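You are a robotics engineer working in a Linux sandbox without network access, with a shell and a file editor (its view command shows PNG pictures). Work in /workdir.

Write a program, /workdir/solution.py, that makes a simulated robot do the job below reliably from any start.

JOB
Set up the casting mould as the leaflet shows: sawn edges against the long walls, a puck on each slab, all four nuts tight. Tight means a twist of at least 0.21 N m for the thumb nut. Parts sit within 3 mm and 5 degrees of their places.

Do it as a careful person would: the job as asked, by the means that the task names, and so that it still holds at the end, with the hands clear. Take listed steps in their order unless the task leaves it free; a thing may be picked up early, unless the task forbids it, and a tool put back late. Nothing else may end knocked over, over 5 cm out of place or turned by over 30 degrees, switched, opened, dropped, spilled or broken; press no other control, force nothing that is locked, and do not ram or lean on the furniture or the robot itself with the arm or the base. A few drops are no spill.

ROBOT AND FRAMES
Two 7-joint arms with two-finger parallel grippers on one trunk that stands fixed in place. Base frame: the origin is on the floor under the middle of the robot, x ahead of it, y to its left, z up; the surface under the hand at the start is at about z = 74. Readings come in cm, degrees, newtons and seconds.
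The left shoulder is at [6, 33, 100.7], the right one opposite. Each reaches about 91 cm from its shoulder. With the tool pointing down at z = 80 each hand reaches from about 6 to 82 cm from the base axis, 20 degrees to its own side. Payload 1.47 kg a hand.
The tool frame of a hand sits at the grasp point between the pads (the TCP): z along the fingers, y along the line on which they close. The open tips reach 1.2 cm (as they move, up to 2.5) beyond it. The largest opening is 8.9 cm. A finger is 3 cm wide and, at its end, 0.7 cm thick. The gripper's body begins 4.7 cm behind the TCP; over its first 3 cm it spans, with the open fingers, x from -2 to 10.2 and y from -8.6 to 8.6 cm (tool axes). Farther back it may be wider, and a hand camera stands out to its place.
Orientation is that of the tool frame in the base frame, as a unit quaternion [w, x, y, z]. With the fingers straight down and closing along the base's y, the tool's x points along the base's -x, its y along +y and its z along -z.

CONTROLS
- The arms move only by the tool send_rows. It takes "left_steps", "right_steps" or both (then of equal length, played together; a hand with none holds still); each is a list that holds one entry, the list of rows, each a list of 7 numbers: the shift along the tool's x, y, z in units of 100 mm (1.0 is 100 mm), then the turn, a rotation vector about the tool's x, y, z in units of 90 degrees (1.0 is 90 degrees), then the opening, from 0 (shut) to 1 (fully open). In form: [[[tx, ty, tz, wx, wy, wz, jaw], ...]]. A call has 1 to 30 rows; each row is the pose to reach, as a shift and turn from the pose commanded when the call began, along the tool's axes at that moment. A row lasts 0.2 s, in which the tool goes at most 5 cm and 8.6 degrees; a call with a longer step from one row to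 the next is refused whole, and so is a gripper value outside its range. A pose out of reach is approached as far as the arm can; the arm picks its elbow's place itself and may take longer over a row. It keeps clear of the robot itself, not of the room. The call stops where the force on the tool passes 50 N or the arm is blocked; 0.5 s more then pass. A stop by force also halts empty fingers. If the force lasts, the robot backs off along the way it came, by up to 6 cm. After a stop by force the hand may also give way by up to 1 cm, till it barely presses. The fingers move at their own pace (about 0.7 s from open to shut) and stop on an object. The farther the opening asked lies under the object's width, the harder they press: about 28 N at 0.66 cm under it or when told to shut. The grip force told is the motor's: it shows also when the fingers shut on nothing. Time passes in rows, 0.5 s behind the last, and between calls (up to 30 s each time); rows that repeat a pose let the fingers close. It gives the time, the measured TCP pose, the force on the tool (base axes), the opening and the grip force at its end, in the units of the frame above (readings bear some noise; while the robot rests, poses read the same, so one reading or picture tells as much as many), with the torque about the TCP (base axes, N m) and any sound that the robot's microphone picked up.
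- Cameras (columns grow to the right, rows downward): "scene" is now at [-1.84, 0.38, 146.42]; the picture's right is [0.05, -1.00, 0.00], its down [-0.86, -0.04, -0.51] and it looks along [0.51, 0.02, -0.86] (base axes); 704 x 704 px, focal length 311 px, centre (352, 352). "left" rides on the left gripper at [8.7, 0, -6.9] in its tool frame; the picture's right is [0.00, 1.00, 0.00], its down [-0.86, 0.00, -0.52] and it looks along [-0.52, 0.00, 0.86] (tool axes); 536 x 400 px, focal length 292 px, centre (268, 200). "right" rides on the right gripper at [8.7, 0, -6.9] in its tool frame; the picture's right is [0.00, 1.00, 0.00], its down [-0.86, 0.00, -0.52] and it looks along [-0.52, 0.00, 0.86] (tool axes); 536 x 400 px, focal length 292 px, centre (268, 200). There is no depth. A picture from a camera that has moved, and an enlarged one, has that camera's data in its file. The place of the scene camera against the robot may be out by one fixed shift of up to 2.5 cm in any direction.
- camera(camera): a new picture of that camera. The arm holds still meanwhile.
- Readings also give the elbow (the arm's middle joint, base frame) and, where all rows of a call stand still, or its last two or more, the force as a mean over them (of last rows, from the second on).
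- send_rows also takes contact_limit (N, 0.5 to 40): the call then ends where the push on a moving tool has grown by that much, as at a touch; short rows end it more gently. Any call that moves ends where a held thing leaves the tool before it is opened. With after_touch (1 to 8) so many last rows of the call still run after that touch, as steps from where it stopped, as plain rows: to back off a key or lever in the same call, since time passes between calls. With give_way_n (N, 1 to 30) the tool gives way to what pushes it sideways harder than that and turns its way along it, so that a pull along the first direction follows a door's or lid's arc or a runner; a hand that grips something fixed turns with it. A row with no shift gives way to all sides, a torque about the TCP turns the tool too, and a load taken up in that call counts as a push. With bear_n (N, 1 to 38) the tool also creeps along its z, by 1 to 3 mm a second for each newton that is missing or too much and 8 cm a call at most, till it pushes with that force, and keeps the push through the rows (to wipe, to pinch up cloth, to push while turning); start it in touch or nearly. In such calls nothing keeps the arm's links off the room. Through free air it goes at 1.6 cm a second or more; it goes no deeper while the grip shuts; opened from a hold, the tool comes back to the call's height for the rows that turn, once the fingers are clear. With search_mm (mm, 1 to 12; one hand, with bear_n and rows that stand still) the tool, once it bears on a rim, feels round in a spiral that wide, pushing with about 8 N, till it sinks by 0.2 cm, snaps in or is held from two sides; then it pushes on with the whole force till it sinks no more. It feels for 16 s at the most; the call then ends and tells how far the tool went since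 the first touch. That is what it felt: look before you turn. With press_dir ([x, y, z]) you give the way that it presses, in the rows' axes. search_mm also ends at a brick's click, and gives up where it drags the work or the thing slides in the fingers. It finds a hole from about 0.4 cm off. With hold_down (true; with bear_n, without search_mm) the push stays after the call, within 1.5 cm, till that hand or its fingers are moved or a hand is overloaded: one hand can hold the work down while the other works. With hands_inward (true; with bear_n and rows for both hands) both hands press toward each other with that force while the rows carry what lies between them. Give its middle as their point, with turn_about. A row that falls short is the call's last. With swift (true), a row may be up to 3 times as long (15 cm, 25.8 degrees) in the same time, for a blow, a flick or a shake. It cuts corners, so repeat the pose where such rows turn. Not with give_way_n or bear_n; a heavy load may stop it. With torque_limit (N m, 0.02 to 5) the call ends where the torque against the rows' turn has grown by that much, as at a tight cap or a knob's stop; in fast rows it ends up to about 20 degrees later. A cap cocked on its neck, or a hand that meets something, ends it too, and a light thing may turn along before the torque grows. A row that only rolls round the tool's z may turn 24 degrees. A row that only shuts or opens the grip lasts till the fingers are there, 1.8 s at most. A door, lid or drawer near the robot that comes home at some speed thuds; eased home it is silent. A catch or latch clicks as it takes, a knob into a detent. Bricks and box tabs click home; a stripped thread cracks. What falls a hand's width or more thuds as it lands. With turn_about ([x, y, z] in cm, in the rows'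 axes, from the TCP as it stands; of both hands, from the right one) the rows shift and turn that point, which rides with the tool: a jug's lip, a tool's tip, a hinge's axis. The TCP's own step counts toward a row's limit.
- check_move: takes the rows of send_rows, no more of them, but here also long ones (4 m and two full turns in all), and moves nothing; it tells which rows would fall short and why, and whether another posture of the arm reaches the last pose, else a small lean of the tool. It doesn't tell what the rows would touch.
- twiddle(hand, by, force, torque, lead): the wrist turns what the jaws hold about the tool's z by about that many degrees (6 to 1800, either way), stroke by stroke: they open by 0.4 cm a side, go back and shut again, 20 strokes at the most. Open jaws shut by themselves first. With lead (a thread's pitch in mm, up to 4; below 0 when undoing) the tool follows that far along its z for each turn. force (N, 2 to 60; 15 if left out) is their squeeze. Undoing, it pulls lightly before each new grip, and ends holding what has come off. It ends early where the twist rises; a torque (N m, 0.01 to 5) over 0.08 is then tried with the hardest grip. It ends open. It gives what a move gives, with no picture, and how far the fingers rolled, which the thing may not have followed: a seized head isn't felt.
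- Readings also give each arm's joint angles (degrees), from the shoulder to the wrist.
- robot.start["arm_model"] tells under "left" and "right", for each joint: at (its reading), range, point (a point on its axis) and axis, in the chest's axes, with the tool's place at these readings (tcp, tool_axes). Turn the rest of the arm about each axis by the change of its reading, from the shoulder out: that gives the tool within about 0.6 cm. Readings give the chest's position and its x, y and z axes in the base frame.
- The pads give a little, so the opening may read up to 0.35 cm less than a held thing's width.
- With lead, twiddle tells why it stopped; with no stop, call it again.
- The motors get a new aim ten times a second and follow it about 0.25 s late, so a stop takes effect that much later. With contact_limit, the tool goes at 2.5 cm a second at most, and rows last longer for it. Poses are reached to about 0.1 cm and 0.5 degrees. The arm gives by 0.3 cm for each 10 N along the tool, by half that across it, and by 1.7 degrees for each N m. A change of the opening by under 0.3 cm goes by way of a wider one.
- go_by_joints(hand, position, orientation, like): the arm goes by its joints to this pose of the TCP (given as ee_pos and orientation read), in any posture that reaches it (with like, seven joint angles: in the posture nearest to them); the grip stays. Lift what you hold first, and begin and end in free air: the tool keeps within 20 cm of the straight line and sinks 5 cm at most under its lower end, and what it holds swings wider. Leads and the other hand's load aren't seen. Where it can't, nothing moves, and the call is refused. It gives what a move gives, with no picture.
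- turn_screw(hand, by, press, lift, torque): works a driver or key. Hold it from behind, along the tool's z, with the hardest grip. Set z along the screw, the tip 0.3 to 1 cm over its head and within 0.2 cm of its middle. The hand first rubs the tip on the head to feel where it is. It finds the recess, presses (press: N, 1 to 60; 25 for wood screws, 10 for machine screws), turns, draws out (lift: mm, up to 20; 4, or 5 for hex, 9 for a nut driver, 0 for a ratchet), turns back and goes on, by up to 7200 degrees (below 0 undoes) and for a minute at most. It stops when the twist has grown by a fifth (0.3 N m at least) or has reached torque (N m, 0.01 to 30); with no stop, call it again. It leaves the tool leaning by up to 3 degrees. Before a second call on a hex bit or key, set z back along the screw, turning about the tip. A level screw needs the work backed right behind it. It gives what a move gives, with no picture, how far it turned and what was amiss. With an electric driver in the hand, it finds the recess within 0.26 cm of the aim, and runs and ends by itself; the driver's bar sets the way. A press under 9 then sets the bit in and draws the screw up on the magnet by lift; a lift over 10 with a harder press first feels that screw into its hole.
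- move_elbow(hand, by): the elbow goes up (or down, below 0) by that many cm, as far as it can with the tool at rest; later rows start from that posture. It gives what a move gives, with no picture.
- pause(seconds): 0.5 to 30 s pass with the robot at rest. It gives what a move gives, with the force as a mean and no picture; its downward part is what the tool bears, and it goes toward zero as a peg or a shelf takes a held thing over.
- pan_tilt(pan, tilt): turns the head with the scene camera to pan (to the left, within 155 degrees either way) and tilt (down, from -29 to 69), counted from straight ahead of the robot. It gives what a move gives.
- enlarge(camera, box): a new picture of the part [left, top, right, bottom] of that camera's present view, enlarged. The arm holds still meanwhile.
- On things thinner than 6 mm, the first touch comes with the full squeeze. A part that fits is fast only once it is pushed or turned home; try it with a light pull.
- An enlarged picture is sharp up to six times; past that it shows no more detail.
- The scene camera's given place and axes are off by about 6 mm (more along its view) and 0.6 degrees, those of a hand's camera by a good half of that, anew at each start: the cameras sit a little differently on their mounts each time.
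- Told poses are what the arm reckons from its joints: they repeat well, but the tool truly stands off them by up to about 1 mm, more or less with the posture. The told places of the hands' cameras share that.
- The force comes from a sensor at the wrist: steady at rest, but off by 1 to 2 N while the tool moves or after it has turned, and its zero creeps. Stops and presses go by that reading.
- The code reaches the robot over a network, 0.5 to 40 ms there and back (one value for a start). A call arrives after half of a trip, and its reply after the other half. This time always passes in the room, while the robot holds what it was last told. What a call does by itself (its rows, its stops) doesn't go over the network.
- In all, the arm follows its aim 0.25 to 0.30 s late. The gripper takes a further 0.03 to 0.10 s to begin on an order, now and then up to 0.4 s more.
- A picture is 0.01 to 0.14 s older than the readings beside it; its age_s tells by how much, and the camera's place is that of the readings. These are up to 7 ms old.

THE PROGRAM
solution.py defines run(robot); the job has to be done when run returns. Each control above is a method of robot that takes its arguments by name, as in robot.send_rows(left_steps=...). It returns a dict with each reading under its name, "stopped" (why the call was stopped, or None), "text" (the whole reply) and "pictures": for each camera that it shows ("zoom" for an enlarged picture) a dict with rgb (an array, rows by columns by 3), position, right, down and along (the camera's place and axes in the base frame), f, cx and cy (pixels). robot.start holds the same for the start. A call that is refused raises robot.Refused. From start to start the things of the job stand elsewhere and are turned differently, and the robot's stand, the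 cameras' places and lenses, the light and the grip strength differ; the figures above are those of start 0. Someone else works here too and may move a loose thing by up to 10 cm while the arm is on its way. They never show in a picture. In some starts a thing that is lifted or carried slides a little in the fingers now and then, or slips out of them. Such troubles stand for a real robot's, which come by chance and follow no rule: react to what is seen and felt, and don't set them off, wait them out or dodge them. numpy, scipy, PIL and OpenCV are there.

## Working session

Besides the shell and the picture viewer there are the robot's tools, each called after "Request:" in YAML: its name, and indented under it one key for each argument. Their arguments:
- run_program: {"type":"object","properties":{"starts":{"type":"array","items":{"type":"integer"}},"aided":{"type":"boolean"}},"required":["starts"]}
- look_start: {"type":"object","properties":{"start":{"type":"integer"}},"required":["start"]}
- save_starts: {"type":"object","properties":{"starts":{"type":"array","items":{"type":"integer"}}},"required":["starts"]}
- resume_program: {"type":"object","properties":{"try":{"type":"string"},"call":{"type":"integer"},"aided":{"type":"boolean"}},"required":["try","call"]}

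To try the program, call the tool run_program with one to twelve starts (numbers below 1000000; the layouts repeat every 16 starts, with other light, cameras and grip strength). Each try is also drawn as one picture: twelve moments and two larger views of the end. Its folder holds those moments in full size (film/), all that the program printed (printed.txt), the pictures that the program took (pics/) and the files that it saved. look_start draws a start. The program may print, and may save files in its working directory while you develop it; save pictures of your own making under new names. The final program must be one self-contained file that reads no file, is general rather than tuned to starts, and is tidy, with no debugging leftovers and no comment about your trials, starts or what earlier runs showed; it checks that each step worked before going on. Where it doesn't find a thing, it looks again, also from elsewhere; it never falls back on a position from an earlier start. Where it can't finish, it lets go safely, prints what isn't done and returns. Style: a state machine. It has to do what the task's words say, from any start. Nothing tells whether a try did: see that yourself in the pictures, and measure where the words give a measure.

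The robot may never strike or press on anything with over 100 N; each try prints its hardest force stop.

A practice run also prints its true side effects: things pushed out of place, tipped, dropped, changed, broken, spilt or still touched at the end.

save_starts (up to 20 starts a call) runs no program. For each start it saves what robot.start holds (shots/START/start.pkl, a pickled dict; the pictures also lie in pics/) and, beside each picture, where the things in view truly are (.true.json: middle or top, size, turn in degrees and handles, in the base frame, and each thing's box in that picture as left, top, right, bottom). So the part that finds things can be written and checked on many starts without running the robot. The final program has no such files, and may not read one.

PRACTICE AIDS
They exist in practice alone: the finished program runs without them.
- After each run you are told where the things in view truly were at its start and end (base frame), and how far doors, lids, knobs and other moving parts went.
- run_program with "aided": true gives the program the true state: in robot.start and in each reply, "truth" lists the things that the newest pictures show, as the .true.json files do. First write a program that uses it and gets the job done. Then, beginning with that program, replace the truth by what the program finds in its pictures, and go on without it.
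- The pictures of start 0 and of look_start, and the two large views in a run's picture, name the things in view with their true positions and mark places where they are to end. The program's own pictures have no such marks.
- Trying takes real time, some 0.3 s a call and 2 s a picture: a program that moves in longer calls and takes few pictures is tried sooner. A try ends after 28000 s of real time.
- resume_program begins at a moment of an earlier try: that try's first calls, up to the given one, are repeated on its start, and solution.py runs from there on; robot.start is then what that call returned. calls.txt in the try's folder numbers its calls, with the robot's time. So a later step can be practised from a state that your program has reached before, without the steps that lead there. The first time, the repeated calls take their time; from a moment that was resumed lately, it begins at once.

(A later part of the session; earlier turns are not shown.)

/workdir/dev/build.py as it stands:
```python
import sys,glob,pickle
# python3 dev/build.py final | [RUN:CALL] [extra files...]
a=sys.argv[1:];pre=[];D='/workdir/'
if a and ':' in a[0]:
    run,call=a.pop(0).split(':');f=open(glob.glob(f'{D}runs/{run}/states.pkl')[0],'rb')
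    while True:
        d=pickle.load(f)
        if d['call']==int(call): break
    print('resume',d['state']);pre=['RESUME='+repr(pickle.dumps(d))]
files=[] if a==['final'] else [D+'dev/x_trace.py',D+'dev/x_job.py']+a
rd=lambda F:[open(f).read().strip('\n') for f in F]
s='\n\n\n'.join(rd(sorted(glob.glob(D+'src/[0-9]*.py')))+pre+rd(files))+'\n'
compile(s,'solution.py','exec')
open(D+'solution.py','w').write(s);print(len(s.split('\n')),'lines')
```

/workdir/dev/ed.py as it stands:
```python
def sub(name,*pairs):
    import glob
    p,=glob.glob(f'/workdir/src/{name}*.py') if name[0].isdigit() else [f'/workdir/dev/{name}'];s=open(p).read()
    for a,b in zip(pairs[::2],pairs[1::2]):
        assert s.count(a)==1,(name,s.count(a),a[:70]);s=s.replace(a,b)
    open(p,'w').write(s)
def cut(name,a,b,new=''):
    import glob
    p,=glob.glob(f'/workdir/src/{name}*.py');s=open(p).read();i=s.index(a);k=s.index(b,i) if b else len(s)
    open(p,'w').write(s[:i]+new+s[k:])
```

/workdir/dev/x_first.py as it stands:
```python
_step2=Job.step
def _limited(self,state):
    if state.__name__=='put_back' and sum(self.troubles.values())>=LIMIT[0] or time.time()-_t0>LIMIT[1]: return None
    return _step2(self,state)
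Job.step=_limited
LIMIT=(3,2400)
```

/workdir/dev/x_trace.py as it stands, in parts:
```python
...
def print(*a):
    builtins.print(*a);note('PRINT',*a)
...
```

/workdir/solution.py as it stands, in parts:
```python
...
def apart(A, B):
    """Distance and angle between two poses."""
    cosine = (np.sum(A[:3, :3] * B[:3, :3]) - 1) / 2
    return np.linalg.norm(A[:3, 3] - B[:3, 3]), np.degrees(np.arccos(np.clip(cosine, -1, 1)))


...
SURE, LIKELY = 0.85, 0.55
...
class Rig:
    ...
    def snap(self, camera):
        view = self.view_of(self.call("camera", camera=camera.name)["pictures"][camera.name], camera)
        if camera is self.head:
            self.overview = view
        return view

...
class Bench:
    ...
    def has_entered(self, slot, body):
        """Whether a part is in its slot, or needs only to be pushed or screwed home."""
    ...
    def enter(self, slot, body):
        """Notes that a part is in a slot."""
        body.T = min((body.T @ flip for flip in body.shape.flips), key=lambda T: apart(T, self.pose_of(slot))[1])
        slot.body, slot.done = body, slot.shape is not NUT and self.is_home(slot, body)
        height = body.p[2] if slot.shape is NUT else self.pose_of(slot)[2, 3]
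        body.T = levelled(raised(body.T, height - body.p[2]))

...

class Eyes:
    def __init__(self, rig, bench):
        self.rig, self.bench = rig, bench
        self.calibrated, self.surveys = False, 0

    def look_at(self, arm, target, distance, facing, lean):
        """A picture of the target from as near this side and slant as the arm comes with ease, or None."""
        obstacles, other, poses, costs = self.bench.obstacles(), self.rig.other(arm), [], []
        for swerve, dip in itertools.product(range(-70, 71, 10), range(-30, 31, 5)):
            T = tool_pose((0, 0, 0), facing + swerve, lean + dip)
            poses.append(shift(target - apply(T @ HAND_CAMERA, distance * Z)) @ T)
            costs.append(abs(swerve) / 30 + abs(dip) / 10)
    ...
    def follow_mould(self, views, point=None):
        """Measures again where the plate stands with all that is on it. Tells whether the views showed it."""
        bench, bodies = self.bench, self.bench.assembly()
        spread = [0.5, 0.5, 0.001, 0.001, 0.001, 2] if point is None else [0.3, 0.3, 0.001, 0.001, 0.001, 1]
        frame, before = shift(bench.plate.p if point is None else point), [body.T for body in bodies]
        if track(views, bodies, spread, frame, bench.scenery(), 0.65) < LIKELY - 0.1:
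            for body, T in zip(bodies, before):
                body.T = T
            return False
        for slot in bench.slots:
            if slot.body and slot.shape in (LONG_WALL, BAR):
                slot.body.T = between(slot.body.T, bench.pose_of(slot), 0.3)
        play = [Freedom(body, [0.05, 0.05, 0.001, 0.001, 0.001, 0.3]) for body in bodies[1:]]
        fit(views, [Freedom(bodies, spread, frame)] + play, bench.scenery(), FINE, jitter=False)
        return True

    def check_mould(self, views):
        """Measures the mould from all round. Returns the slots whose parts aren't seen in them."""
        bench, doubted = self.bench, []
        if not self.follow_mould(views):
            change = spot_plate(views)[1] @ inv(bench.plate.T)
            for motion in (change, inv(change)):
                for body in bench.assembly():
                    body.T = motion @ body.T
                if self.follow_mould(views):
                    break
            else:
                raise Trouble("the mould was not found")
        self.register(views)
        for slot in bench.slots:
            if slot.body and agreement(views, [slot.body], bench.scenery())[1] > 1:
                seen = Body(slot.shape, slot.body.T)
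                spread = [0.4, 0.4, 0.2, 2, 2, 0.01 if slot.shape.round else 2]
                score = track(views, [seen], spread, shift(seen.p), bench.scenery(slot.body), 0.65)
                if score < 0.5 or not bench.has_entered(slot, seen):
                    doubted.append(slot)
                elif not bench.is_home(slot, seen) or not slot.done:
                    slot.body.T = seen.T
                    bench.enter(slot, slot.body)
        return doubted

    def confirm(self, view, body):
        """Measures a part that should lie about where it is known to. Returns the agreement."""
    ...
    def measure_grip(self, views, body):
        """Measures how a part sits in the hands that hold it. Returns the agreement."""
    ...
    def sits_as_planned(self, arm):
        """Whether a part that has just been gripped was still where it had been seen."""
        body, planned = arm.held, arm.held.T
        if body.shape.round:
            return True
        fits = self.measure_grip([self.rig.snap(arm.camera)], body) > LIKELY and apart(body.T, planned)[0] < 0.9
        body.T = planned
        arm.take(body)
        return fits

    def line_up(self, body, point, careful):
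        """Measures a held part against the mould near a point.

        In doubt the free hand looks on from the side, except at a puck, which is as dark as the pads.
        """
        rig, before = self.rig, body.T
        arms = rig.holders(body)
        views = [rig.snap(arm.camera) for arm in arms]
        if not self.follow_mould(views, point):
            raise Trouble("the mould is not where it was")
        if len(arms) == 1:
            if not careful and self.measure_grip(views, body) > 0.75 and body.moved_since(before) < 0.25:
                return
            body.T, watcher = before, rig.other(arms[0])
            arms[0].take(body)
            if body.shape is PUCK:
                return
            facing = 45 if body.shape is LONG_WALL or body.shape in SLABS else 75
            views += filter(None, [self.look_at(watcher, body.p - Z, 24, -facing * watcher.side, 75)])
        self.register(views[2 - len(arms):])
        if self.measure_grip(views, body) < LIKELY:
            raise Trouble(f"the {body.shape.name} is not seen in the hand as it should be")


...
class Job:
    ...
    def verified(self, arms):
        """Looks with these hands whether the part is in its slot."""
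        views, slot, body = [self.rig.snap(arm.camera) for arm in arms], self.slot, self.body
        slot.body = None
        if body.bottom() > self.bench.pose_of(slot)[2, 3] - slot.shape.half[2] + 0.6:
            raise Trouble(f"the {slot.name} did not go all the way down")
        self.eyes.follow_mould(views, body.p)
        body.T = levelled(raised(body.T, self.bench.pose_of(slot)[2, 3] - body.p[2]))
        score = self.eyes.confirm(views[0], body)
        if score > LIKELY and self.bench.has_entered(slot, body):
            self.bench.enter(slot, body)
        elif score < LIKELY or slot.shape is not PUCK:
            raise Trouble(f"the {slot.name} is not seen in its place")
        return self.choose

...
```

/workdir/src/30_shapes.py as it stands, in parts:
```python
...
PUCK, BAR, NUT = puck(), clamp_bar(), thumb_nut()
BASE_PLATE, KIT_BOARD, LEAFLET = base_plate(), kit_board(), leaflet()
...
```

```bash
cd /workdir && export OMP_NUM_THREADS=1 OPENBLAS_NUM_THREADS=1 && cd dev && cat > e4.py <<'EOF'
from ed import *
sub('65','''

class Eyes:
''','''

def least_score(shape):
    """The agreement that bears a thing out where it is expected. Small round things fit too easily to ask for less."""
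    return LIKELY if shape.round else LIKELY - 0.1


class Eyes:
''','''0.65) < LIKELY - 0.1:''','''0.65) < least_score(BASE_PLATE):''',
'''if score < 0.5 or not bench''','''if score < least_score(slot.shape) or not bench''',
'''        fits = self.measure_grip([self.rig.snap(arm.camera)], body) > LIKELY and apart(body.T, planned)[0] < 0.9
''','''        score = self.measure_grip([self.rig.snap(arm.camera)], body)
        fits = score > least_score(body.shape) and apart(body.T, planned)[0] < 0.9
''','''        if self.measure_grip(views, body) < LIKELY:''','''        if self.measure_grip(views, body) < least_score(body.shape):''')
sub('80','''        score = self.eyes.confirm(views[0], body)
        if score > LIKELY and self.bench.has_entered(slot, body):
            self.bench.enter(slot, body)
        elif score < LIKELY or slot.shape is not PUCK:
''','''        seen = self.eyes.confirm(views[0], body) > least_score(body.shape)
        if seen and self.bench.has_entered(slot, body):
            self.bench.enter(slot, body)
        elif not seen or slot.shape is not PUCK:
''')
EOF
python3 e4.py; cd ..; grep -n "BASE_PLATE\b.*=\|round" src/30_shapes.py | head; python3 dev/build.py dev/x_first.py dev/x_full.py; python3 -c "
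import solution as s; print(s.least_score(s.BASE_PLATE), s.least_score(s.NUT), s.least_score(s.BAR))"; sed -i 's/LIMIT=(3,2400)/LIMIT=(3,2400)/' dev/x_first.py; grep -n "^LIMIT" solution.py; ls
```

```text
24:        self.T, self.half, self.round = arrays or (np.array([i[0] for i in items]).reshape(-1, 4, 4),
29:        return Solids(arrays=(T @ self.T, self.half, self.round))
32:        return Solids(arrays=(self.T, self.half + margin, self.round))
35:        return Solids(arrays=(self.T[keep], self.half[keep], self.round[keep]))
43:        return Solids(arrays=tuple(np.concatenate([getattr(g, k) for g in groups]) for k in ("T", "half", "round")))
51:        q[self.round, :, 0] = np.hypot(q[self.round, :, 0], q[self.round, :, 1])
52:        q[self.round, :, 1] = -99
77:        ar, dr = a[self.round, :, :2], d[self.round, :, :2]
80:        chord = (self.half[self.round, :1] ** 2 - np.sum((ar + nearest[..., None] * dr) ** 2, -1)) / square
81:        middle[self.round, :, :2] = nearest[..., None]
3075 lines
0.45000000000000007 0.55 0.45000000000000007
3071:LIMIT=(3,2400)
3074:LIMIT=(7,8000)
all.png
bak
dev
fits.pkl
m.png
m2.png
pics
runs
shots
solution.py
src
start0
states.pkl
trace.txt
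views.pkl
```

Request:
run_program:
  starts: [123,127,128,129,130,131,132,133,134,135,136,139]

```text
start 123: the program ran to its end; ended at 2282 s after 1257 calls; force stops 0; side effects: none; picture: runs/028_start123/film.png
truly, at the start (base frame, cm): long mould wall middle [67.9, 45.3, 77.1], turned 13.0 degrees; long mould wall middle [65.5, 36.8, 77.1], turned -180.0 degrees; short mould wall middle [73.5, -33.8, 77.1], turned -90.0 degrees; short mould wall middle [83.2, -37.5, 75.7], turned -5.0 degrees; short mould wall middle [56.6, -45.5, 74.5], turned 96.0 degrees; red live-edge slab middle [54.6, -17.6, 76.3], turned -175.0 degrees; hold-down puck middle [52.7, 9.4, 76.2], turned 72.0 degrees; yellow live-edge slab middle [58.3, -29.4, 76.3], turned 18.0 degrees; hold-down puck middle [49.6, 1.8, 76.2], turned -95.0 degrees; yellow live-edge slab middle [73.0, -19.2, 76.3], turned 0.0 degrees; hold-down puck middle [49.8, -4.7, 76.2], turned 69.0 degrees; red live-edge slab middle [73.0, -26.7, 76.3], turned 0.0 degrees; hold-down puck middle [54.0, -12.5, 76.2], turned -90.0 degrees; clamp bar middle [71.0, 30.5, 77.0], turned -90.0 degrees; clamp bar middle [71.0, 24.5, 77.0], turned -90.0 degrees; thumb nut middle [49.2, 28.3, 76.5], turned 107.0 degrees
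truly, at the end (base frame, cm): long mould wall middle [63.4, 2.1, 78.8], turned -90.0 degrees; long mould wall middle [78.3, 2.0, 78.8], turned 90.0 degrees; short mould wall middle [70.8, 14.5, 78.8], turned -90.0 degrees; short mould wall middle [70.8, -10.5, 78.8], turned 89.0 degrees; short mould wall middle [70.7, 2.0, 78.8], turned 90.0 degrees; red live-edge slab middle [66.8, 8.3, 78.0], turned -90.0 degrees; hold-down puck middle [66.8, -4.2, 79.7], turned 147.0 degrees; yellow live-edge slab middle [66.7, -4.2, 78.0], turned -90.0 degrees; hold-down puck middle [75.0, 8.2, 79.7], turned 70.0 degrees; yellow live-edge slab middle [74.9, 8.3, 78.0], turned 90.0 degrees; hold-down puck middle [75.0, -4.2, 79.7], turned -98.0 degrees; red live-edge slab middle [74.9, -4.2, 78.0], turned 90.0 degrees; hold-down puck middle [66.7, 8.2, 79.7], turned -31.0 degrees; clamp bar middle [70.9, 8.3, 81.1], turned -90.0 degrees; clamp bar middle [70.8, -4.2, 81.1], turned -90.0 degrees; thumb nut middle [78.3, 8.2, 82.8], turned -125.0 degrees
Trouble: stopped in row 9 (right hand): the held thing left the tool; the commanded pose is now the measured one
Trouble: stopped in row 7 (left hand): the held thing left the tool; the commanded pose is now the measured one
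The mould is set up and all four nuts are tight.

start 127: the program ran to its end; ended at 2102 s after 1149 calls; force stops 0; side effects: none; picture: runs/028_start127/film.png
truly, at the start (base frame, cm): long mould wall middle [70.5, 37.5, 77.1], turned -180.0 degrees; long mould wall middle [70.5, 31.8, 77.1], turned -180.0 degrees; short mould wall middle [78.5, -38.8, 77.1], turned -90.0 degrees; short mould wall middle [78.5, -51.1, 76.4], turned 133.0 degrees; short mould wall middle [56.3, -49.4, 74.5], turned 63.0 degrees; red live-edge slab middle [63.0, -24.2, 76.3], turned 0.0 degrees; hold-down puck middle [51.3, -1.0, 74.8], turned 66.0 degrees; yellow live-edge slab middle [63.0, -31.7, 76.3], turned 0.0 degrees; hold-down puck middle [57.4, -10.7, 76.2], turned -124.0 degrees; yellow live-edge slab middle [78.0, -24.2, 76.3], turned 0.0 degrees; hold-down puck middle [52.8, -12.7, 74.8], turned -143.0 degrees; red live-edge slab middle [78.0, -31.7, 76.3], turned 0.0 degrees; hold-down puck middle [63.1, -15.9, 76.2], turned 107.0 degrees; clamp bar middle [76.0, 25.5, 77.0], turned -90.0 degrees; clamp bar middle [76.0, 19.5, 77.0], turned -90.0 degrees; thumb nut middle [52.3, 27.6, 75.3], turned 105.0 degrees
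truly, at the end (base frame, cm): long mould wall middle [83.2, -3.0, 78.8], turned 90.0 degrees; long mould wall middle [68.3, -3.0, 78.8], turned -90.0 degrees; short mould wall middle [75.7, -3.0, 78.8], turned -90.0 degrees; short mould wall middle [75.7, 9.5, 78.8], turned 90.0 degrees; short mould wall middle [75.7, -15.5, 78.8], turned 90.0 degrees; red live-edge slab middle [71.7, 3.2, 78.0], turned -90.0 degrees; yellow live-edge slab middle [71.7, -9.2, 78.0], turned -90.0 degrees; hold-down puck middle [79.9, 3.2, 79.7], turned -5.0 degrees; yellow live-edge slab middle [79.8, 3.2, 78.0], turned 90.0 degrees; red live-edge slab middle [79.8, -9.2, 78.0], turned 90.0 degrees; hold-down puck middle [71.7, 3.2, 79.7], turned 121.0 degrees; clamp bar middle [75.8, 3.2, 81.1], turned -90.0 degrees; clamp bar middle [75.7, -9.2, 81.1], turned -90.0 degrees; thumb nut middle [68.3, -9.2, 82.8], turned -1.0 degrees; thumb nut middle [83.2, 3.3, 82.8], turned 114.0 degrees; thumb nut middle [68.4, 3.3, 82.8], turned 64.0 degrees
The mould is set up and all four nuts are tight.

start 128: the program ran to its end; ended at 1822 s after 921 calls; force stops 0; side effects: none; picture: runs/028_start128/film.png
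truly, at the start (base frame, cm): long mould wall middle [41.1, 44.8, 76.7], turned 142.0 degrees; long mould wall middle [45.5, 31.8, 77.1], turned -180.0 degrees; short mould wall middle [53.5, -38.8, 77.1], turned -90.0 degrees; short mould wall middle [58.9, -49.7, 76.6], turned 159.0 degrees; short mould wall middle [41.9, -49.3, 74.5], turned 99.0 degrees; red live-edge slab middle [38.0, -24.2, 76.3], turned 0.0 degrees; hold-down puck middle [29.1, -1.9, 76.2], turned -152.0 degrees; yellow live-edge slab middle [36.9, -34.3, 76.3], turned 6.0 degrees; hold-down puck middle [27.1, -6.6, 74.8], turned 43.0 degrees; yellow live-edge slab middle [53.0, -24.2, 76.3], turned 0.0 degrees; hold-down puck middle [27.7, -12.9, 74.8], turned -134.0 degrees; red live-edge slab middle [50.6, -32.7, 76.3], turned 12.0 degrees; hold-down puck middle [33.4, -14.6, 76.2], turned 94.0 degrees; clamp bar middle [42.9, 14.9, 76.0], turned -89.0 degrees; clamp bar middle [46.6, 20.0, 77.0], turned 92.0 degrees; thumb nut middle [39.3, 24.9, 76.5], turned 174.0 degrees
truly, at the end (base frame, cm): long mould wall middle [43.6, -2.8, 78.8], turned -90.0 degrees; long mould wall middle [58.5, -3.0, 78.8], turned 90.0 degrees; short mould wall middle [51.1, -2.9, 78.8], turned -91.0 degrees; short mould wall middle [51.2, 9.6, 78.8], turned 89.0 degrees; short mould wall middle [51.0, -15.4, 78.8], turned 89.0 degrees; red live-edge slab middle [55.0, -9.3, 78.0], turned 90.0 degrees; yellow live-edge slab middle [47.0, -9.1, 78.0], turned -90.0 degrees; yellow live-edge slab middle [55.1, 3.4, 78.0], turned 89.0 degrees; red live-edge slab middle [47.0, 3.5, 78.0], turned -90.0 degrees; hold-down puck middle [55.1, 3.3, 79.7], turned 123.0 degrees; clamp bar middle [51.1, 3.3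, 81.1], turned -90.0 degrees; clamp bar middle [51.0, -9.1, 81.1], turned -91.0 degrees; thumb nut middle [58.5, 3.3, 82.8], turned -147.0 degrees; thumb nut middle [43.6, -9.1, 82.8], turned 147.0 degrees; thumb nut middle [58.4, -9.2, 82.8], turned 63.0 degrees; thumb nut middle [43.7, 3.4, 82.8], turned 69.0 degrees
The mould is set up and all four nuts are tight.

start 129: the program ran to its end; ended at 2335 s after 1279 calls; force stops 0; side effects: none; picture: runs/028_start129/film.png
truly, at the start (base frame, cm): long mould wall middle [70.5, 47.5, 77.1], turned -180.0 degrees; long mould wall middle [70.5, 41.8, 77.1], turned -180.0 degrees; short mould wall middle [78.5, -28.8, 77.1], turned -90.0 degrees; short mould wall middle [69.6, -40.3, 75.7], turned -98.0 degrees; short mould wall middle [58.1, -33.6, 77.1], turned 80.0 degrees; red live-edge slab middle [63.0, -14.2, 76.3], turned 0.0 degrees; hold-down puck middle [63.2, 11.5, 76.2], turned -86.0 degrees; yellow live-edge slab middle [56.3, -24.6, 76.3], turned 162.0 degrees; hold-down puck middle [55.3, 4.1, 76.2], turned -73.0 degrees; yellow live-edge slab middle [78.0, -14.2, 76.3], turned 0.0 degrees; hold-down puck middle [62.0, -1.1, 76.2], turned -7.0 degrees; red live-edge slab middle [78.0, -21.7, 76.3], turned 0.0 degrees; hold-down puck middle [62.2, -7.3, 76.2], turned -118.0 degrees; clamp bar middle [76.0, 35.5, 77.0], turned -90.0 degrees; clamp bar middle [71.0, 25.7, 76.5], turned -85.0 degrees; thumb nut middle [62.8, 36.6, 76.5], turned -68.0 degrees
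truly, at the end (base frame, cm): long mould wall middle [83.5, 7.5, 78.8], turned 91.0 degrees; long mould wall middle [68.5, 7.2, 78.8], turned -89.0 degrees; short mould wall middle [75.8, 7.3, 78.8], turned -89.0 degrees; short mould wall middle [76.1, -5.2, 78.8], turned -89.0 degrees; short mould wall middle [75.8, 19.8, 78.8], turned -89.0 degrees; red live-edge slab middle [71.8, 13.3, 78.0], turned -89.0 degrees; yellow live-edge slab middle [79.9, 13.6, 78.0], turned 91.0 degrees; yellow live-edge slab middle [72.0, 1.0, 78.0], turned -89.0 degrees; hold-down puck middle [71.8, 13.4, 79.7], turned 113.0 degrees; red live-edge slab middle [80.1, 1.2, 78.0], turned 91.0 degrees; clamp bar middle [76.2, 1.1, 81.1], turned -89.0 degrees; clamp bar middle [75.8, 13.5, 81.1], turned 91.0 degrees; thumb nut middle [83.5, 1.2, 82.8], turned 21.0 degrees; thumb nut middle [68.7, 0.9, 82.8], turned 102.0 degrees; thumb nut middle [83.3, 13.7, 82.8], turned -134.0 degrees; thumb nut middle [68.5, 13.4, 82.8], turned -2.0 degrees
The mould is set up and all four nuts are tight.

start 130: the program ran to its end; ended at 2269 s after 1223 calls; force stops 0; side effects: none; picture: runs/028_start130/film.png
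truly, at the start (base frame, cm): long mould wall middle [60.9, 52.6, 76.7], turned -16.0 degrees; long mould wall middle [65.5, 41.8, 77.1], turned -180.0 degrees; short mould wall middle [73.5, -28.8, 77.1], turned -90.0 degrees; short mould wall middle [73.6, -38.3, 74.5], turned -88.0 degrees; short mould wall middle [56.2, -35.5, 77.1], turned -101.0 degrees; red live-edge slab middle [58.0, -14.2, 76.3], turned 0.0 degrees; hold-down puck middle [47.8, 8.7, 74.8], turned -52.0 degrees; yellow live-edge slab middle [58.0, -21.7, 76.3], turned 0.0 degrees; hold-down puck middle [57.6, 0.9, 76.2], turned -127.0 degrees; yellow live-edge slab middle [73.0, -14.2, 76.3], turned 0.0 degrees; hold-down puck middle [47.8, -2.4, 75.3], turned 11.0 degrees; red live-edge slab middle [73.0, -21.7, 76.3], turned 0.0 degrees; hold-down puck middle [50.8, -6.5, 76.2], turned 178.0 degrees; clamp bar middle [71.0, 35.5, 77.0], turned -90.0 degrees; clamp bar middle [71.0, 29.5, 77.0], turned -90.0 degrees; thumb nut middle [46.9, 32.6, 75.1], turned -80.0 degrees
truly, at the end (base frame, cm): long mould wall middle [63.3, 7.0, 78.8], turned -90.0 degrees; long mould wall middle [78.3, 7.1, 78.8], turned 90.0 degrees; short mould wall middle [70.7, 19.6, 78.8], turned -90.0 degrees; short mould wall middle [70.8, -5.5, 78.8], turned 90.0 degrees; short mould wall middle [70.8, 7.1, 78.8], turned 90.0 degrees; red live-edge slab middle [66.7, 13.3, 78.0], turned -90.0 degrees; hold-down puck middle [66.8, 0.9, 79.7], turned -52.0 degrees; yellow live-edge slab middle [74.8, 13.3, 78.0], turned 90.0 degrees; hold-down puck middle [74.9, 0.9, 79.7], turned -66.0 degrees; yellow live-edge slab middle [66.7, 0.8, 78.0], turned -90.0 degrees; red live-edge slab middle [74.9, 0.9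, 78.0], turned 90.0 degrees; clamp bar middle [70.7, 13.3, 81.1], turned -90.0 degrees; clamp bar middle [70.7, 0.9, 81.1], turned -90.0 degrees; thumb nut middle [63.4, 13.3, 82.8], turned -127.0 degrees; thumb nut middle [78.2, 13.4, 82.8], turned 36.0 degrees; thumb nut middle [63.4, 0.8, 82.8], turned -8.0 degrees
Trouble: stopped in row 9 (left hand): the held thing left the tool; the commanded pose is now the measured one
The mould is set up and all four nuts are tight.

start 131: the program ran to its end; ended at 2415 s after 1304 calls; force stops 0; side effects: none; picture: runs/028_start131/film.png
truly, at the start (base frame, cm): long mould wall middle [70.2, 55.4, 75.7], turned 5.0 degrees; long mould wall middle [66.2, 44.6, 77.1], turned 11.0 degrees; short mould wall middle [78.5, -28.8, 77.1], turned -90.0 degrees; short mould wall middle [75.6, -40.9, 75.7], turned -111.0 degrees; short mould wall middle [58.7, -36.0, 77.1], turned -91.0 degrees; red live-edge slab middle [63.0, -14.2, 76.3], turned 0.0 degrees; hold-down puck middle [54.4, 12.3, 76.2], turned -150.0 degrees; yellow live-edge slab middle [59.1, -23.7, 76.3], turned 176.0 degrees; hold-down puck middle [60.8, 8.1, 76.2], turned 47.0 degrees; yellow live-edge slab middle [81.9, -12.9, 76.3], turned -167.0 degrees; hold-down puck middle [58.2, 3.0, 76.2], turned -162.0 degrees; red live-edge slab middle [78.0, -21.7, 76.3], turned 0.0 degrees; hold-down puck middle [51.7, -4.5, 75.2], turned 77.0 degrees; clamp bar middle [76.0, 35.5, 77.0], turned -90.0 degrees; clamp bar middle [76.0, 29.5, 77.0], turned -90.0 degrees; thumb nut middle [62.8, 36.5, 76.5], turned 97.0 degrees
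truly, at the end (base frame, cm): long mould wall middle [68.3, 7.1, 78.8], turned -89.0 degrees; long mould wall middle [83.3, 7.3, 78.8], turned 91.0 degrees; short mould wall middle [75.8, -5.3, 78.8], turned -89.0 degrees; short mould wall middle [75.7, 7.2, 78.8], turned -90.0 degrees; short mould wall middle [75.7, 19.6, 78.8], turned 91.0 degrees; red live-edge slab middle [71.7, 13.3, 78.0], turned -89.0 degrees; yellow live-edge slab middle [79.8, 13.5, 78.0], turned 91.0 degrees; yellow live-edge slab middle [71.8, 0.9, 78.0], turned -89.0 degrees; hold-down puck middle [79.9, 1.0, 79.7], turned -27.0 degrees; red live-edge slab middle [79.9, 1.0, 78.0], turned 91.0 degrees; clamp bar middle [75.7, 13.4, 81.1], turned -90.0 degrees; clamp bar middle [75.9, 1.0, 81.1], turned -89.0 degrees; thumb nut middle [68.4, 13.4, 82.8], turned 108.0 degrees; thumb nut middle [68.5, 0.9, 82.8], turned -11.0 degrees; thumb nut middle [83.2, 13.5, 82.8], turned 135.0 degrees; thumb nut middle [83.3, 1.0, 82.8], turned -60.0 degrees
Trouble: something is under the short wall
Trouble: something is under the short wall
Trouble: stopped in row 12 (left hand): the held thing left the tool; the commanded pose is now the measured one
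The mould is set up and all four nuts are tight.

start 132: the program ran to its end; ended at 2087 s after 1135 calls; force stops 0; side effects: none; picture: runs/028_start132/film.png
truly, at the start (base frame, cm): long mould wall middle [61.7, 52.4, 76.8], turned -21.0 degrees; long mould wall middle [65.5, 41.8, 77.1], turned 180.0 degrees; short mould wall middle [67.4, -36.2, 77.1], turned 174.0 degrees; short mould wall middle [78.1, -41.8, 75.7], turned -129.0 degrees; short mould wall middle [56.0, -37.1, 77.0], turned 27.0 degrees; red live-edge slab middle [58.0, -14.2, 76.3], turned 0.0 degrees; hold-down puck middle [55.5, 6.1, 76.2], turned -8.0 degrees; yellow live-edge slab middle [56.6, -20.4, 76.3], turned 178.0 degrees; hold-down puck middle [55.4, 1.6, 76.2], turned -152.0 degrees; yellow live-edge slab middle [73.0, -14.2, 76.3], turned 0.0 degrees; hold-down puck middle [50.6, -1.3, 76.2], turned 42.0 degrees; red live-edge slab middle [78.9, -27.8, 76.3], turned -83.0 degrees; hold-down puck middle [55.5, -6.9, 76.2], turned -56.0 degrees; clamp bar middle [71.0, 35.5, 77.0], turned -90.0 degrees; clamp bar middle [69.5, 25.4, 76.5], turned -85.0 degrees; thumb nut middle [52.1, 31.8, 76.5], turned -60.0 degrees
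truly, at the end (base frame, cm): long mould wall middle [78.3, 7.1, 78.8], turned 90.0 degrees; long mould wall middle [63.4, 7.2, 78.8], turned -90.0 degrees; short mould wall middle [70.8, 19.7, 78.8], turned 90.0 degrees; short mould wall middle [70.8, -5.3, 78.8], turned -90.0 degrees; short mould wall middle [70.7, 7.2, 78.8], turned -90.0 degrees; red live-edge slab middle [74.9, 0.9, 78.0], turned 90.0 degrees; hold-down puck middle [66.9, 0.9, 79.7], turned -143.0 degrees; yellow live-edge slab middle [74.9, 13.5, 78.0], turned 90.0 degrees; hold-down puck middle [66.9, 13.4, 79.7], turned -92.0 degrees; yellow live-edge slab middle [66.8, 1.0, 78.0], turned -90.0 degrees; hold-down puck middle [75.0, 13.4, 79.7], turned -150.0 degrees; red live-edge slab middle [66.8, 13.5, 78.0], turned -90.0 degrees; hold-down puck middle [75.0, 1.0, 79.7], turned 140.0 degrees; clamp bar middle [70.8, 0.8, 81.1], turned -90.0 degrees; clamp bar middle [70.8, 13.4, 81.1], turned 90.0 degrees; thumb nut middle [63.5, 13.4, 82.8], turned -53.0 degrees
The mould is set up and all four nuts are tight.

start 133: the program ran to its end; ended at 2252 s after 1215 calls; force stops 0; side effects: none; picture: runs/028_start133/film.png
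truly, at the start (base frame, cm): long mould wall middle [67.6, 45.1, 75.2], turned -175.0 degrees; long mould wall middle [67.5, 33.0, 77.1], turned 2.0 degrees; short mould wall middle [73.5, -38.8, 77.1], turned -90.0 degrees; short mould wall middle [60.3, -49.5, 75.4], turned 90.0 degrees; short mould wall middle [52.8, -44.7, 77.1], turned -164.0 degrees; red live-edge slab middle [58.0, -24.2, 76.3], turned 0.0 degrees; hold-down puck middle [58.3, 1.3, 76.2], turned -59.0 degrees; yellow live-edge slab middle [58.0, -31.7, 76.3], turned 0.0 degrees; hold-down puck middle [52.4, -1.0, 76.2], turned -146.0 degrees; yellow live-edge slab middle [73.0, -24.2, 76.3], turned 0.0 degrees; hold-down puck middle [51.9, -9.4, 76.2], turned -90.0 degrees; red live-edge slab middle [76.5, -32.4, 76.3], turned -8.0 degrees; hold-down puck middle [47.0, -19.1, 74.8], turned -28.0 degrees; clamp bar middle [71.0, 25.5, 77.0], turned -90.0 degrees; clamp bar middle [71.0, 19.5, 77.0], turned -90.0 degrees; thumb nut middle [47.1, 29.7, 75.1], turned 110.0 degrees
truly, at the end (base frame, cm): long mould wall middle [63.4, -2.9, 78.8], turned 90.0 degrees; long mould wall middle [78.4, -2.9, 78.8], turned 90.0 degrees; short mould wall middle [70.8, -2.9, 78.8], turned -90.0 degrees; short mould wall middle [70.8, -15.4, 78.8], turned 90.0 degrees; short mould wall middle [71.0, 9.6, 78.8], turned -90.0 degrees; red live-edge slab middle [66.9, 3.4, 78.0], turned -90.0 degrees; hold-down puck middle [66.9, -9.1, 79.7], turned 121.0 degrees; yellow live-edge slab middle [66.8, -9.1, 78.0], turned -90.0 degrees; yellow live-edge slab middle [74.9, 3.2, 78.0], turned 90.0 degrees; hold-down puck middle [75.0, -9.1, 79.7], turned 120.0 degrees; red live-edge slab middle [74.9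, -9.1, 78.0], turned 90.0 degrees; hold-down puck middle [66.9, 3.3, 79.7], turned -29.0 degrees; clamp bar middle [70.9, 3.4, 81.1], turned -90.0 degrees; clamp bar middle [70.8, -9.2, 81.1], turned -91.0 degrees; thumb nut middle [63.5, 3.4, 82.8], turned 105.0 degrees; thumb nut middle [78.3, -9.2, 82.8], turned -117.0 degrees
Trouble: the near long wall did not go all the way down
The mould is set up and all four nuts are tight.

start 134: the program ran to its end; ended at 2302 s after 1245 calls; force stops 0; side effects: none; picture: runs/028_start134/film.png
truly, at the start (base frame, cm): long mould wall middle [73.8, 50.3, 75.2], turned 175.0 degrees; long mould wall middle [70.5, 36.8, 77.1], turned 180.0 degrees; short mould wall middle [78.5, -33.8, 77.1], turned -90.0 degrees; short mould wall middle [81.2, -44.4, 74.5], turned 106.0 degrees; short mould wall middle [67.9, -44.0, 76.7], turned -180.0 degrees; red live-edge slab middle [67.9, -18.6, 76.3], turned 178.0 degrees; hold-down puck middle [59.9, 3.7, 76.2], turned -41.0 degrees; yellow live-edge slab middle [58.7, -31.5, 76.3], turned 175.0 degrees; hold-down puck middle [55.0, 1.9, 76.2], turned -151.0 degrees; yellow live-edge slab middle [82.1, -18.2, 76.3], turned -179.0 degrees; hold-down puck middle [55.5, -8.3, 76.2], turned 89.0 degrees; red live-edge slab middle [78.0, -26.7, 76.3], turned 0.0 degrees; hold-down puck middle [54.3, -12.3, 76.2], turned -101.0 degrees; clamp bar middle [76.0, 30.5, 77.0], turned -90.0 degrees; clamp bar middle [76.0, 24.5, 77.0], turned -90.0 degrees; thumb nut middle [52.1, 30.0, 75.3], turned 92.0 degrees
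truly, at the end (base frame, cm): long mould wall middle [68.3, 1.9, 78.8], turned 90.0 degrees; long mould wall middle [83.3, 1.8, 78.8], turned 90.0 degrees; short mould wall middle [75.7, 1.8, 78.8], turned -90.0 degrees; short mould wall middle [75.6, -10.6, 78.8], turned 90.0 degrees; short mould wall middle [75.8, 14.4, 78.8], turned -90.0 degrees; red live-edge slab middle [71.7, 8.1, 78.0], turned -90.0 degrees; hold-down puck middle [71.7, -4.3, 79.7], turned -168.0 degrees; yellow live-edge slab middle [79.8, 8.2, 78.0], turned 89.0 degrees; yellow live-edge slab middle [71.7, -4.4, 78.0], turned -90.0 degrees; red live-edge slab middle [79.8, -4.5, 78.0], turned 90.0 degrees; hold-down puck middle [79.9, -4.3, 79.7], turned 140.0 degrees; clamp bar middle [75.7, 8.2, 81.1], turned -90.0 degrees; clamp bar middle [75.7, -4.3, 81.1], turned -90.0 degrees; thumb nut middle [68.4, -4.3, 82.8], turned -54.0 degrees; thumb nut middle [68.4, 8.2, 82.8], turned -158.0 degrees; thumb nut middle [83.2, 8.1, 82.8], turned 54.0 degrees
Trouble: stopped in row 9 (right hand): the held thing left the tool; the commanded pose is now the measured one
The mould is set up and all four nuts are tight.

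start 135: the program ran to its end; ended at 2260 s after 1212 calls; force stops 0; side effects: none; picture: runs/028_start135/film.png
truly, at the start (base frame, cm): long mould wall middle [65.5, 37.5, 77.1], turned -180.0 degrees; long mould wall middle [65.5, 31.8, 77.1], turned -180.0 degrees; short mould wall middle [73.5, -38.8, 77.1], turned -90.0 degrees; short mould wall middle [66.9, -49.9, 75.3], turned -90.0 degrees; short mould wall middle [46.6, -42.8, 74.5], turned 5.0 degrees; red live-edge slab middle [58.0, -24.2, 76.3], turned 0.0 degrees; hold-down puck middle [57.2, 1.0, 76.2], turned 157.0 degrees; yellow live-edge slab middle [58.6, -35.6, 76.3], turned 159.0 degrees; hold-down puck middle [46.6, -1.7, 75.2], turned -88.0 degrees; yellow live-edge slab middle [75.3, -22.7, 76.3], turned 14.0 degrees; hold-down puck middle [50.5, -10.4, 76.2], turned -136.0 degrees; red live-edge slab middle [73.0, -31.7, 76.3], turned 0.0 degrees; hold-down puck middle [47.6, -15.3, 74.8], turned -170.0 degrees; clamp bar middle [75.7, 24.7, 77.0], turned -111.0 degrees; clamp bar middle [74.5, 15.6, 76.0], turned -89.0 degrees; thumb nut middle [58.4, 24.7, 76.5], turned -61.0 degrees
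truly, at the end (base frame, cm): long mould wall middle [78.2, -2.9, 78.8], turned 90.0 degrees; long mould wall middle [63.3, -2.9, 78.8], turned -90.0 degrees; short mould wall middle [70.7, 9.7, 78.8], turned -90.0 degrees; short mould wall middle [70.7, -2.9, 78.8], turned -90.0 degrees; short mould wall middle [70.7, -15.4, 78.8], turned 90.0 degrees; red live-edge slab middle [66.7, 3.5, 78.0], turned -90.0 degrees; yellow live-edge slab middle [74.8, 3.3, 78.0], turned 90.0 degrees; yellow live-edge slab middle [66.7, -9.2, 78.0], turned -90.0 degrees; hold-down puck middle [74.9, 3.4, 79.7], turned 14.0 degrees; red live-edge slab middle [74.8, -9.1, 78.0], turned 90.0 degrees; hold-down puck middle [66.6, 3.4, 79.7], turned 10.0 degrees; clamp bar middle [70.7, -9.1, 81.1], turned -90.0 degrees; clamp bar middle [70.8, 3.4, 81.1], turned -90.0 degrees; thumb nut middle [63.3, 3.4, 82.8], turned -26.0 degrees; thumb nut middle [78.1, 3.4, 82.8], turned -119.0 degrees; thumb nut middle [63.3, -9.1, 82.8], turned -5.0 degrees
The mould is set up and all four nuts are tight.

start 136: the program ran to its end; ended at 2298 s after 1233 calls; force stops 0; side effects: none; picture: runs/028_start136/film.png
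truly, at the start (base frame, cm): long mould wall middle [70.5, 47.5, 77.1], turned 180.0 degrees; long mould wall middle [70.5, 41.8, 77.1], turned 180.0 degrees; short mould wall middle [78.5, -28.8, 77.1], turned -90.0 degrees; short mould wall middle [79.1, -35.4, 77.1], turned 89.0 degrees; short mould wall middle [57.7, -40.0, 74.5], turned -108.0 degrees; red live-edge slab middle [63.0, -14.2, 76.3], turned 0.0 degrees; hold-down puck middle [55.0, 10.1, 76.2], turned -17.0 degrees; yellow live-edge slab middle [60.3, -24.6, 76.3], turned -162.0 degrees; hold-down puck middle [56.0, 3.0, 76.2], turned -75.0 degrees; yellow live-edge slab middle [78.0, -14.2, 76.3], turned 0.0 degrees; hold-down puck middle [60.7, -3.2, 76.2], turned -102.0 degrees; red live-edge slab middle [78.0, -21.7, 76.3], turned 0.0 degrees; hold-down puck middle [54.2, -10.9, 76.2], turned -7.0 degrees; clamp bar middle [76.0, 35.5, 77.0], turned -90.0 degrees; clamp bar middle [76.0, 29.5, 77.0], turned -90.0 degrees; thumb nut middle [62.2, 31.6, 76.5], turned 156.0 degrees
truly, at the end (base frame, cm): long mould wall middle [83.4, 7.4, 78.8], turned 91.0 degrees; long mould wall middle [68.4, 7.2, 78.8], turned -89.0 degrees; short mould wall middle [75.7, 19.8, 78.8], turned 91.0 degrees; short mould wall middle [75.8, 7.3, 78.8], turned 91.0 degrees; short mould wall middle [76.0, -5.2, 78.8], turned 91.0 degrees; red live-edge slab middle [71.7, 13.4, 78.0], turned -89.0 degrees; hold-down puck middle [79.9, 13.6, 79.7], turned 134.0 degrees; yellow live-edge slab middle [79.7, 13.5, 78.0], turned 90.0 degrees; yellow live-edge slab middle [72.0, 1.0, 78.0], turned -89.0 degrees; red live-edge slab middle [80.0, 1.1, 78.0], turned 91.0 degrees; hold-down puck middle [71.7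, 13.5, 79.7], turned 129.0 degrees; clamp bar middle [75.7, 13.6, 81.1], turned -89.0 degrees; clamp bar middle [76.0, 1.2, 81.1], turned -89.0 degrees; thumb nut middle [83.4, 1.2, 82.8], turned -109.0 degrees; thumb nut middle [83.2, 13.7, 82.8], turned 151.0 degrees; thumb nut middle [68.6, 0.9, 82.8], turned -118.0 degrees
The mould is set up and all four nuts are tight.

start 139: the program ran to its end; ended at 2178 s after 1174 calls; force stops 0; side effects: none; picture: runs/028_start139/film.png
truly, at the start (base frame, cm): long mould wall middle [67.9, 45.3, 77.1], turned 13.0 degrees; long mould wall middle [65.5, 36.8, 77.1], turned 180.0 degrees; short mould wall middle [73.5, -33.8, 77.1], turned -90.0 degrees; short mould wall middle [83.2, -37.5, 75.7], turned -5.0 degrees; short mould wall middle [56.6, -45.5, 74.5], turned 96.0 degrees; red live-edge slab middle [54.6, -17.6, 76.3], turned -175.0 degrees; hold-down puck middle [52.7, 9.4, 76.2], turned 72.0 degrees; yellow live-edge slab middle [58.3, -29.4, 76.3], turned 18.0 degrees; hold-down puck middle [49.6, 1.8, 76.2], turned -95.0 degrees; yellow live-edge slab middle [73.0, -19.2, 76.3], turned 0.0 degrees; hold-down puck middle [49.8, -4.7, 76.2], turned 69.0 degrees; red live-edge slab middle [73.0, -26.7, 76.3], turned 0.0 degrees; hold-down puck middle [54.0, -12.5, 76.2], turned -90.0 degrees; clamp bar middle [71.0, 30.5, 77.0], turned -90.0 degrees; clamp bar middle [71.0, 24.5, 77.0], turned -90.0 degrees; thumb nut middle [49.2, 28.3, 76.5], turned 107.0 degrees
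truly, at the end (base frame, cm): long mould wall middle [63.4, 2.0, 78.8], turned -90.0 degrees; long mould wall middle [78.3, 2.1, 78.8], turned 90.0 degrees; short mould wall middle [70.7, 14.6, 78.8], turned -90.0 degrees; short mould wall middle [70.9, -10.4, 78.8], turned -90.0 degrees; short mould wall middle [70.8, 2.1, 78.8], turned 90.0 degrees; red live-edge slab middle [66.8, 8.3, 78.0], turned -90.0 degrees; hold-down puck middle [66.8, -4.2, 79.7], turned 147.0 degrees; yellow live-edge slab middle [66.8, -4.2, 78.0], turned -90.0 degrees; hold-down puck middle [75.0, 8.3, 79.7], turned 70.0 degrees; yellow live-edge slab middle [74.9, 8.3, 78.0], turned 90.0 degrees; red live-edge slab middle [74.9, -4.1, 78.0], turned 90.0 degrees; hold-down puck middle [66.8, 8.2, 79.7], turned -45.0 degrees; clamp bar middle [70.8, 8.3, 81.1], turned -90.0 degrees; clamp bar middle [70.8, -4.2, 81.1], turned -90.0 degrees; thumb nut middle [78.2, 8.3, 82.8], turned -124.0 degrees; thumb nut middle [63.4, 8.2, 82.8], turned -67.0 degrees
The mould is set up and all four nuts are tight.
```

```bash
cd /workdir; cp -r src bak/12; dev/sm 028_start131 | grep -B2 -A3 "something is under" | cut -c1-230; dev/sm 028_start133 | grep -B2 -A3 "all the way" | cut -c1-230; cat dev/cinch; dev/cinch '028_start*' | cut -c1-200
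```

```text
#129 202s nlwall l:5/15>-90/15 s-0 $0.3 98 92 m88 93 m95 97
#152 247s lswall r:-1/0>80/0 s0 $0.5 l:-100/15>0/15 s-0 $0.6 97 88 [down] 83(0.6)
  !!#170 something is under the short wall [put_#170] 91
  !!#178 something is under the short wall [surv#185] m88w 95w 95w
#241 423s lswall r:-1/0>80/0 s1 $0.6 l:-100/15>-0/15 s1 $0.6 93 78(1.3) [seek#252]
#264 466s lswall r:-1/0>80/0 s-1 $0.6 l:-100/15>-0/15 s1 $0.6 97 95 [down] 95 97
#282 502s lswall l:-100/15>-0/15 s1 $0.3 95 92 m86 84w m92 95
#129 205s nlwall l:5/0>A-65/90 s3 $1.3 r:A-65/0>90/0 s3 $0.8 96 [seek#142]
#154 255s nlwall l:5/15>A130/90 s2 $1.2 r:A-65/0>90/0 s-3 $0.8 97 93 [over] 81w 76 m81 91
  !!#196 the near long wall did not go all the way down [put_#196] [surv#200] m74w 93w
#249 439s nlwall l:-90/15>20/15 s-0 $0.7 89 92 [down] 93 98
#266 482s nlwall l:20/15>-90/15 s-0 $0.3 97 93 m92 94 m95 95
#284 515s lswall r:-74/28>0/28 s-2 $0.6 96 94 m87 94w m84 96
#!/usr/bin/env python3
# cinch RUN : torque z sequences of the cinches
import sys,re,glob
for f in sorted(glob.glob(f'/workdir/runs/{sys.argv[1]}/trace.txt')):
    st='';seq=[];print('==',f.split('/')[-2])
    for l in open(f):
        m=re.search(r'STATE (\w+)',l)
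        if m: st=m.group(1)
        m=re.match(r'#(\d+) .*> [lr] (\d+)r (.*?)p \[.* f \[(.*?)\] t \[(.*?)\] gap (\S+) (\S+)',l)
        if m and st=='tighten':
            n,r,o,fo,t,g,sq=m.groups();fo=[float(x) for x in fo.split()];t=[float(x) for x in t.split()]
            if float(sq)>20: seq.append(f'{t[2]*100:.0f}'+('*' if (fo[0]**2+fo[1]**2)**.5>4 else ''));gs=(gs+[g]) if len(seq)>1 else [g]
            elif seq: print(' #'+n,' '.join(seq if len(seq)<12 else seq[:1]+['..%d..'%len(seq)]+seq[-8:]),'|',round(t[2]*100));seq=[]
== 028_start123
 #830 5 ..29.. 20 25 27 29 27 34 32 53 | 0
 #990 4 ..12.. 18 17* 21 26* 43 34* 40* 38 | -2
 #1108 0 ..22.. 19 6 9 2 27 40 48 49 | 2
 #1226 6 ..23.. 24 16 13 4 27 27 45 45 | 1
== 028_start127
 #649 2 ..31.. 11 16 12 17 13 19 27 24 | -2
 #663 5 15 30 46 51 | -1
 #875 2 28 37 35 32 28 41 45 | -2
 #1002 1 ..12.. 15 16 24 23 23 47 41 39 | 1
 #1120 -2 ..16.. 26 28 21 30 30 24 33 44 | 0
== 028_start128
 #549 1 ..20.. 8 -1 21 26 28 26 33* 52* | 0
 #656 -3 ..14.. 10 17 22 22 28 27 36 30 | -2
 #759 -7 8 15 16 18 21 28* 27 32* 33 | -2
 #893 -3 4 17 12 28 25 31 39 | -2
== 028_start129
 #720 -2 20 | 17
 #726 13 | 10
 #732 19 | 33
 #735 26 | 31
 #738 29 25* | 32
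 #743 18 18 | -4
 #753 -16 | 0
 #757 39 | 24
 #972 5 | 21
 #1082 5 | 24
 #1085 16 26 | 24
 #1088 21 | 16
 #1093 16 13 | 7
 #1097 29 32 | 35
 #1105 23 | 19
 #1110 9 | 2
 #1112 10 | 34
 #1116 26 | 29
 #1238 -5 | 11
 #1240 10 | 8
 #1248 26 | 43
== 028_start130
 #785 0 ..31.. 7* 11* 16* 14* 18* 19* 26 23 | 2
 #802 9 26 31 11 22 41 37 49 | 1
 #978 3 ..19.. 17 8 33 22 35 41 37 26 | 0
 #1081 -6 16 15 17 14* 26* 36 35* 39* | 0
 #1194 1* ..14.. 16 16 8* 16* 13 40* 31 47 | 0
== 028_start131
 #803 1 12 9 8 19 23* 23 23 34 37 41 | 1
 #974 4 17 22 29 33 41 | 3
 #1144 2 12 0 8 8 35 32 47 49 | 0
 #1274 2 25 2 13 16 20 28 36 46 | 0
== 028_start132
 #700 2 ..31.. 21 28 27 28 20 37 30 31 | -5
 #714 7 55 37 43* 40 | 3
 #884 -2 ..13.. 16 18 17 27 20* 31* 27* 43* | 1
 #1000 12 ..22.. 15 12 12 -12 10 39 44 39 | -2
 #1105 -1 12 11 15 11 8 16 28 26* 30 36 | -4
== 028_start133
 #792 3 ..31.. 9 8 9 11 14 17 14 26 | 2
 #807 6 1* 22 29 41* 44 | -1
 #969 -1 ..14.. 6 13 10 22 25 32 36 37 | 2
 #1077 14 ..12.. 0 1 27 8 36 21 42 44 | 1
 #1186 -4 ..12.. 8 6 12 14 20 31 37 28 | -2
== 028_start134
 #786 -2 ..17.. 19 30* 29 28 27 30 36 42* | -1
 #951 10 15 20 34 35 27 38 40 35 54 | 8
 #1061 0 ..14.. 21 17 24 31* 24 30 38 44 | -1
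 #1214 4* ..37.. -7 20 31 23 37 26 34 25 | 1
== 028_start135
 #718 -4 ..31.. 2 5 7 11* 9 11 11 13 | 4
 #764 -1 ..13.. 23 17 22 32 27 26 36 45 | -4
 #943 -3 ..29.. 11 16 20 26 30 29 32 56 | 6
 #1071 -3 ..32.. -2 4 -1 5 17 36 42 44 | 2
 #1182 0 ..17.. 5* 23 23 16 35 35 31 45 | 0
== 028_start136
 #789 -2 ..20.. 16 -3 3 27 28 22 41 49 | -3
 #963 1 19 16 19 33 20 31 54 59 | 1
 #1073 -4 ..15.. 19 17 17 17 28 31 45 37 | -1
 #1203 0 ..12.. 23 8 18 12 34 29* 33 39* | 0
== 028_start139
 #676 3 ..31.. 2 1 5 4 5 4 3 10 | -3
 #704 -3 ..15.. 22 15 27 22 29 34 35 41 | 1
 #884 2 ..31.. 3 4 9 5 9 10 12 15 | -1
 #910 4 13 8 15 22 35 41 36 40 | 0
 #1024 -1* ..18.. 12* 19* 24* 21* 34* 30* 30* 41 | 7
 #1041 -11 12 29 32 39 28 35 44 | 2
 #1145 0 10 18 14 27 32 33 36 | -1
```

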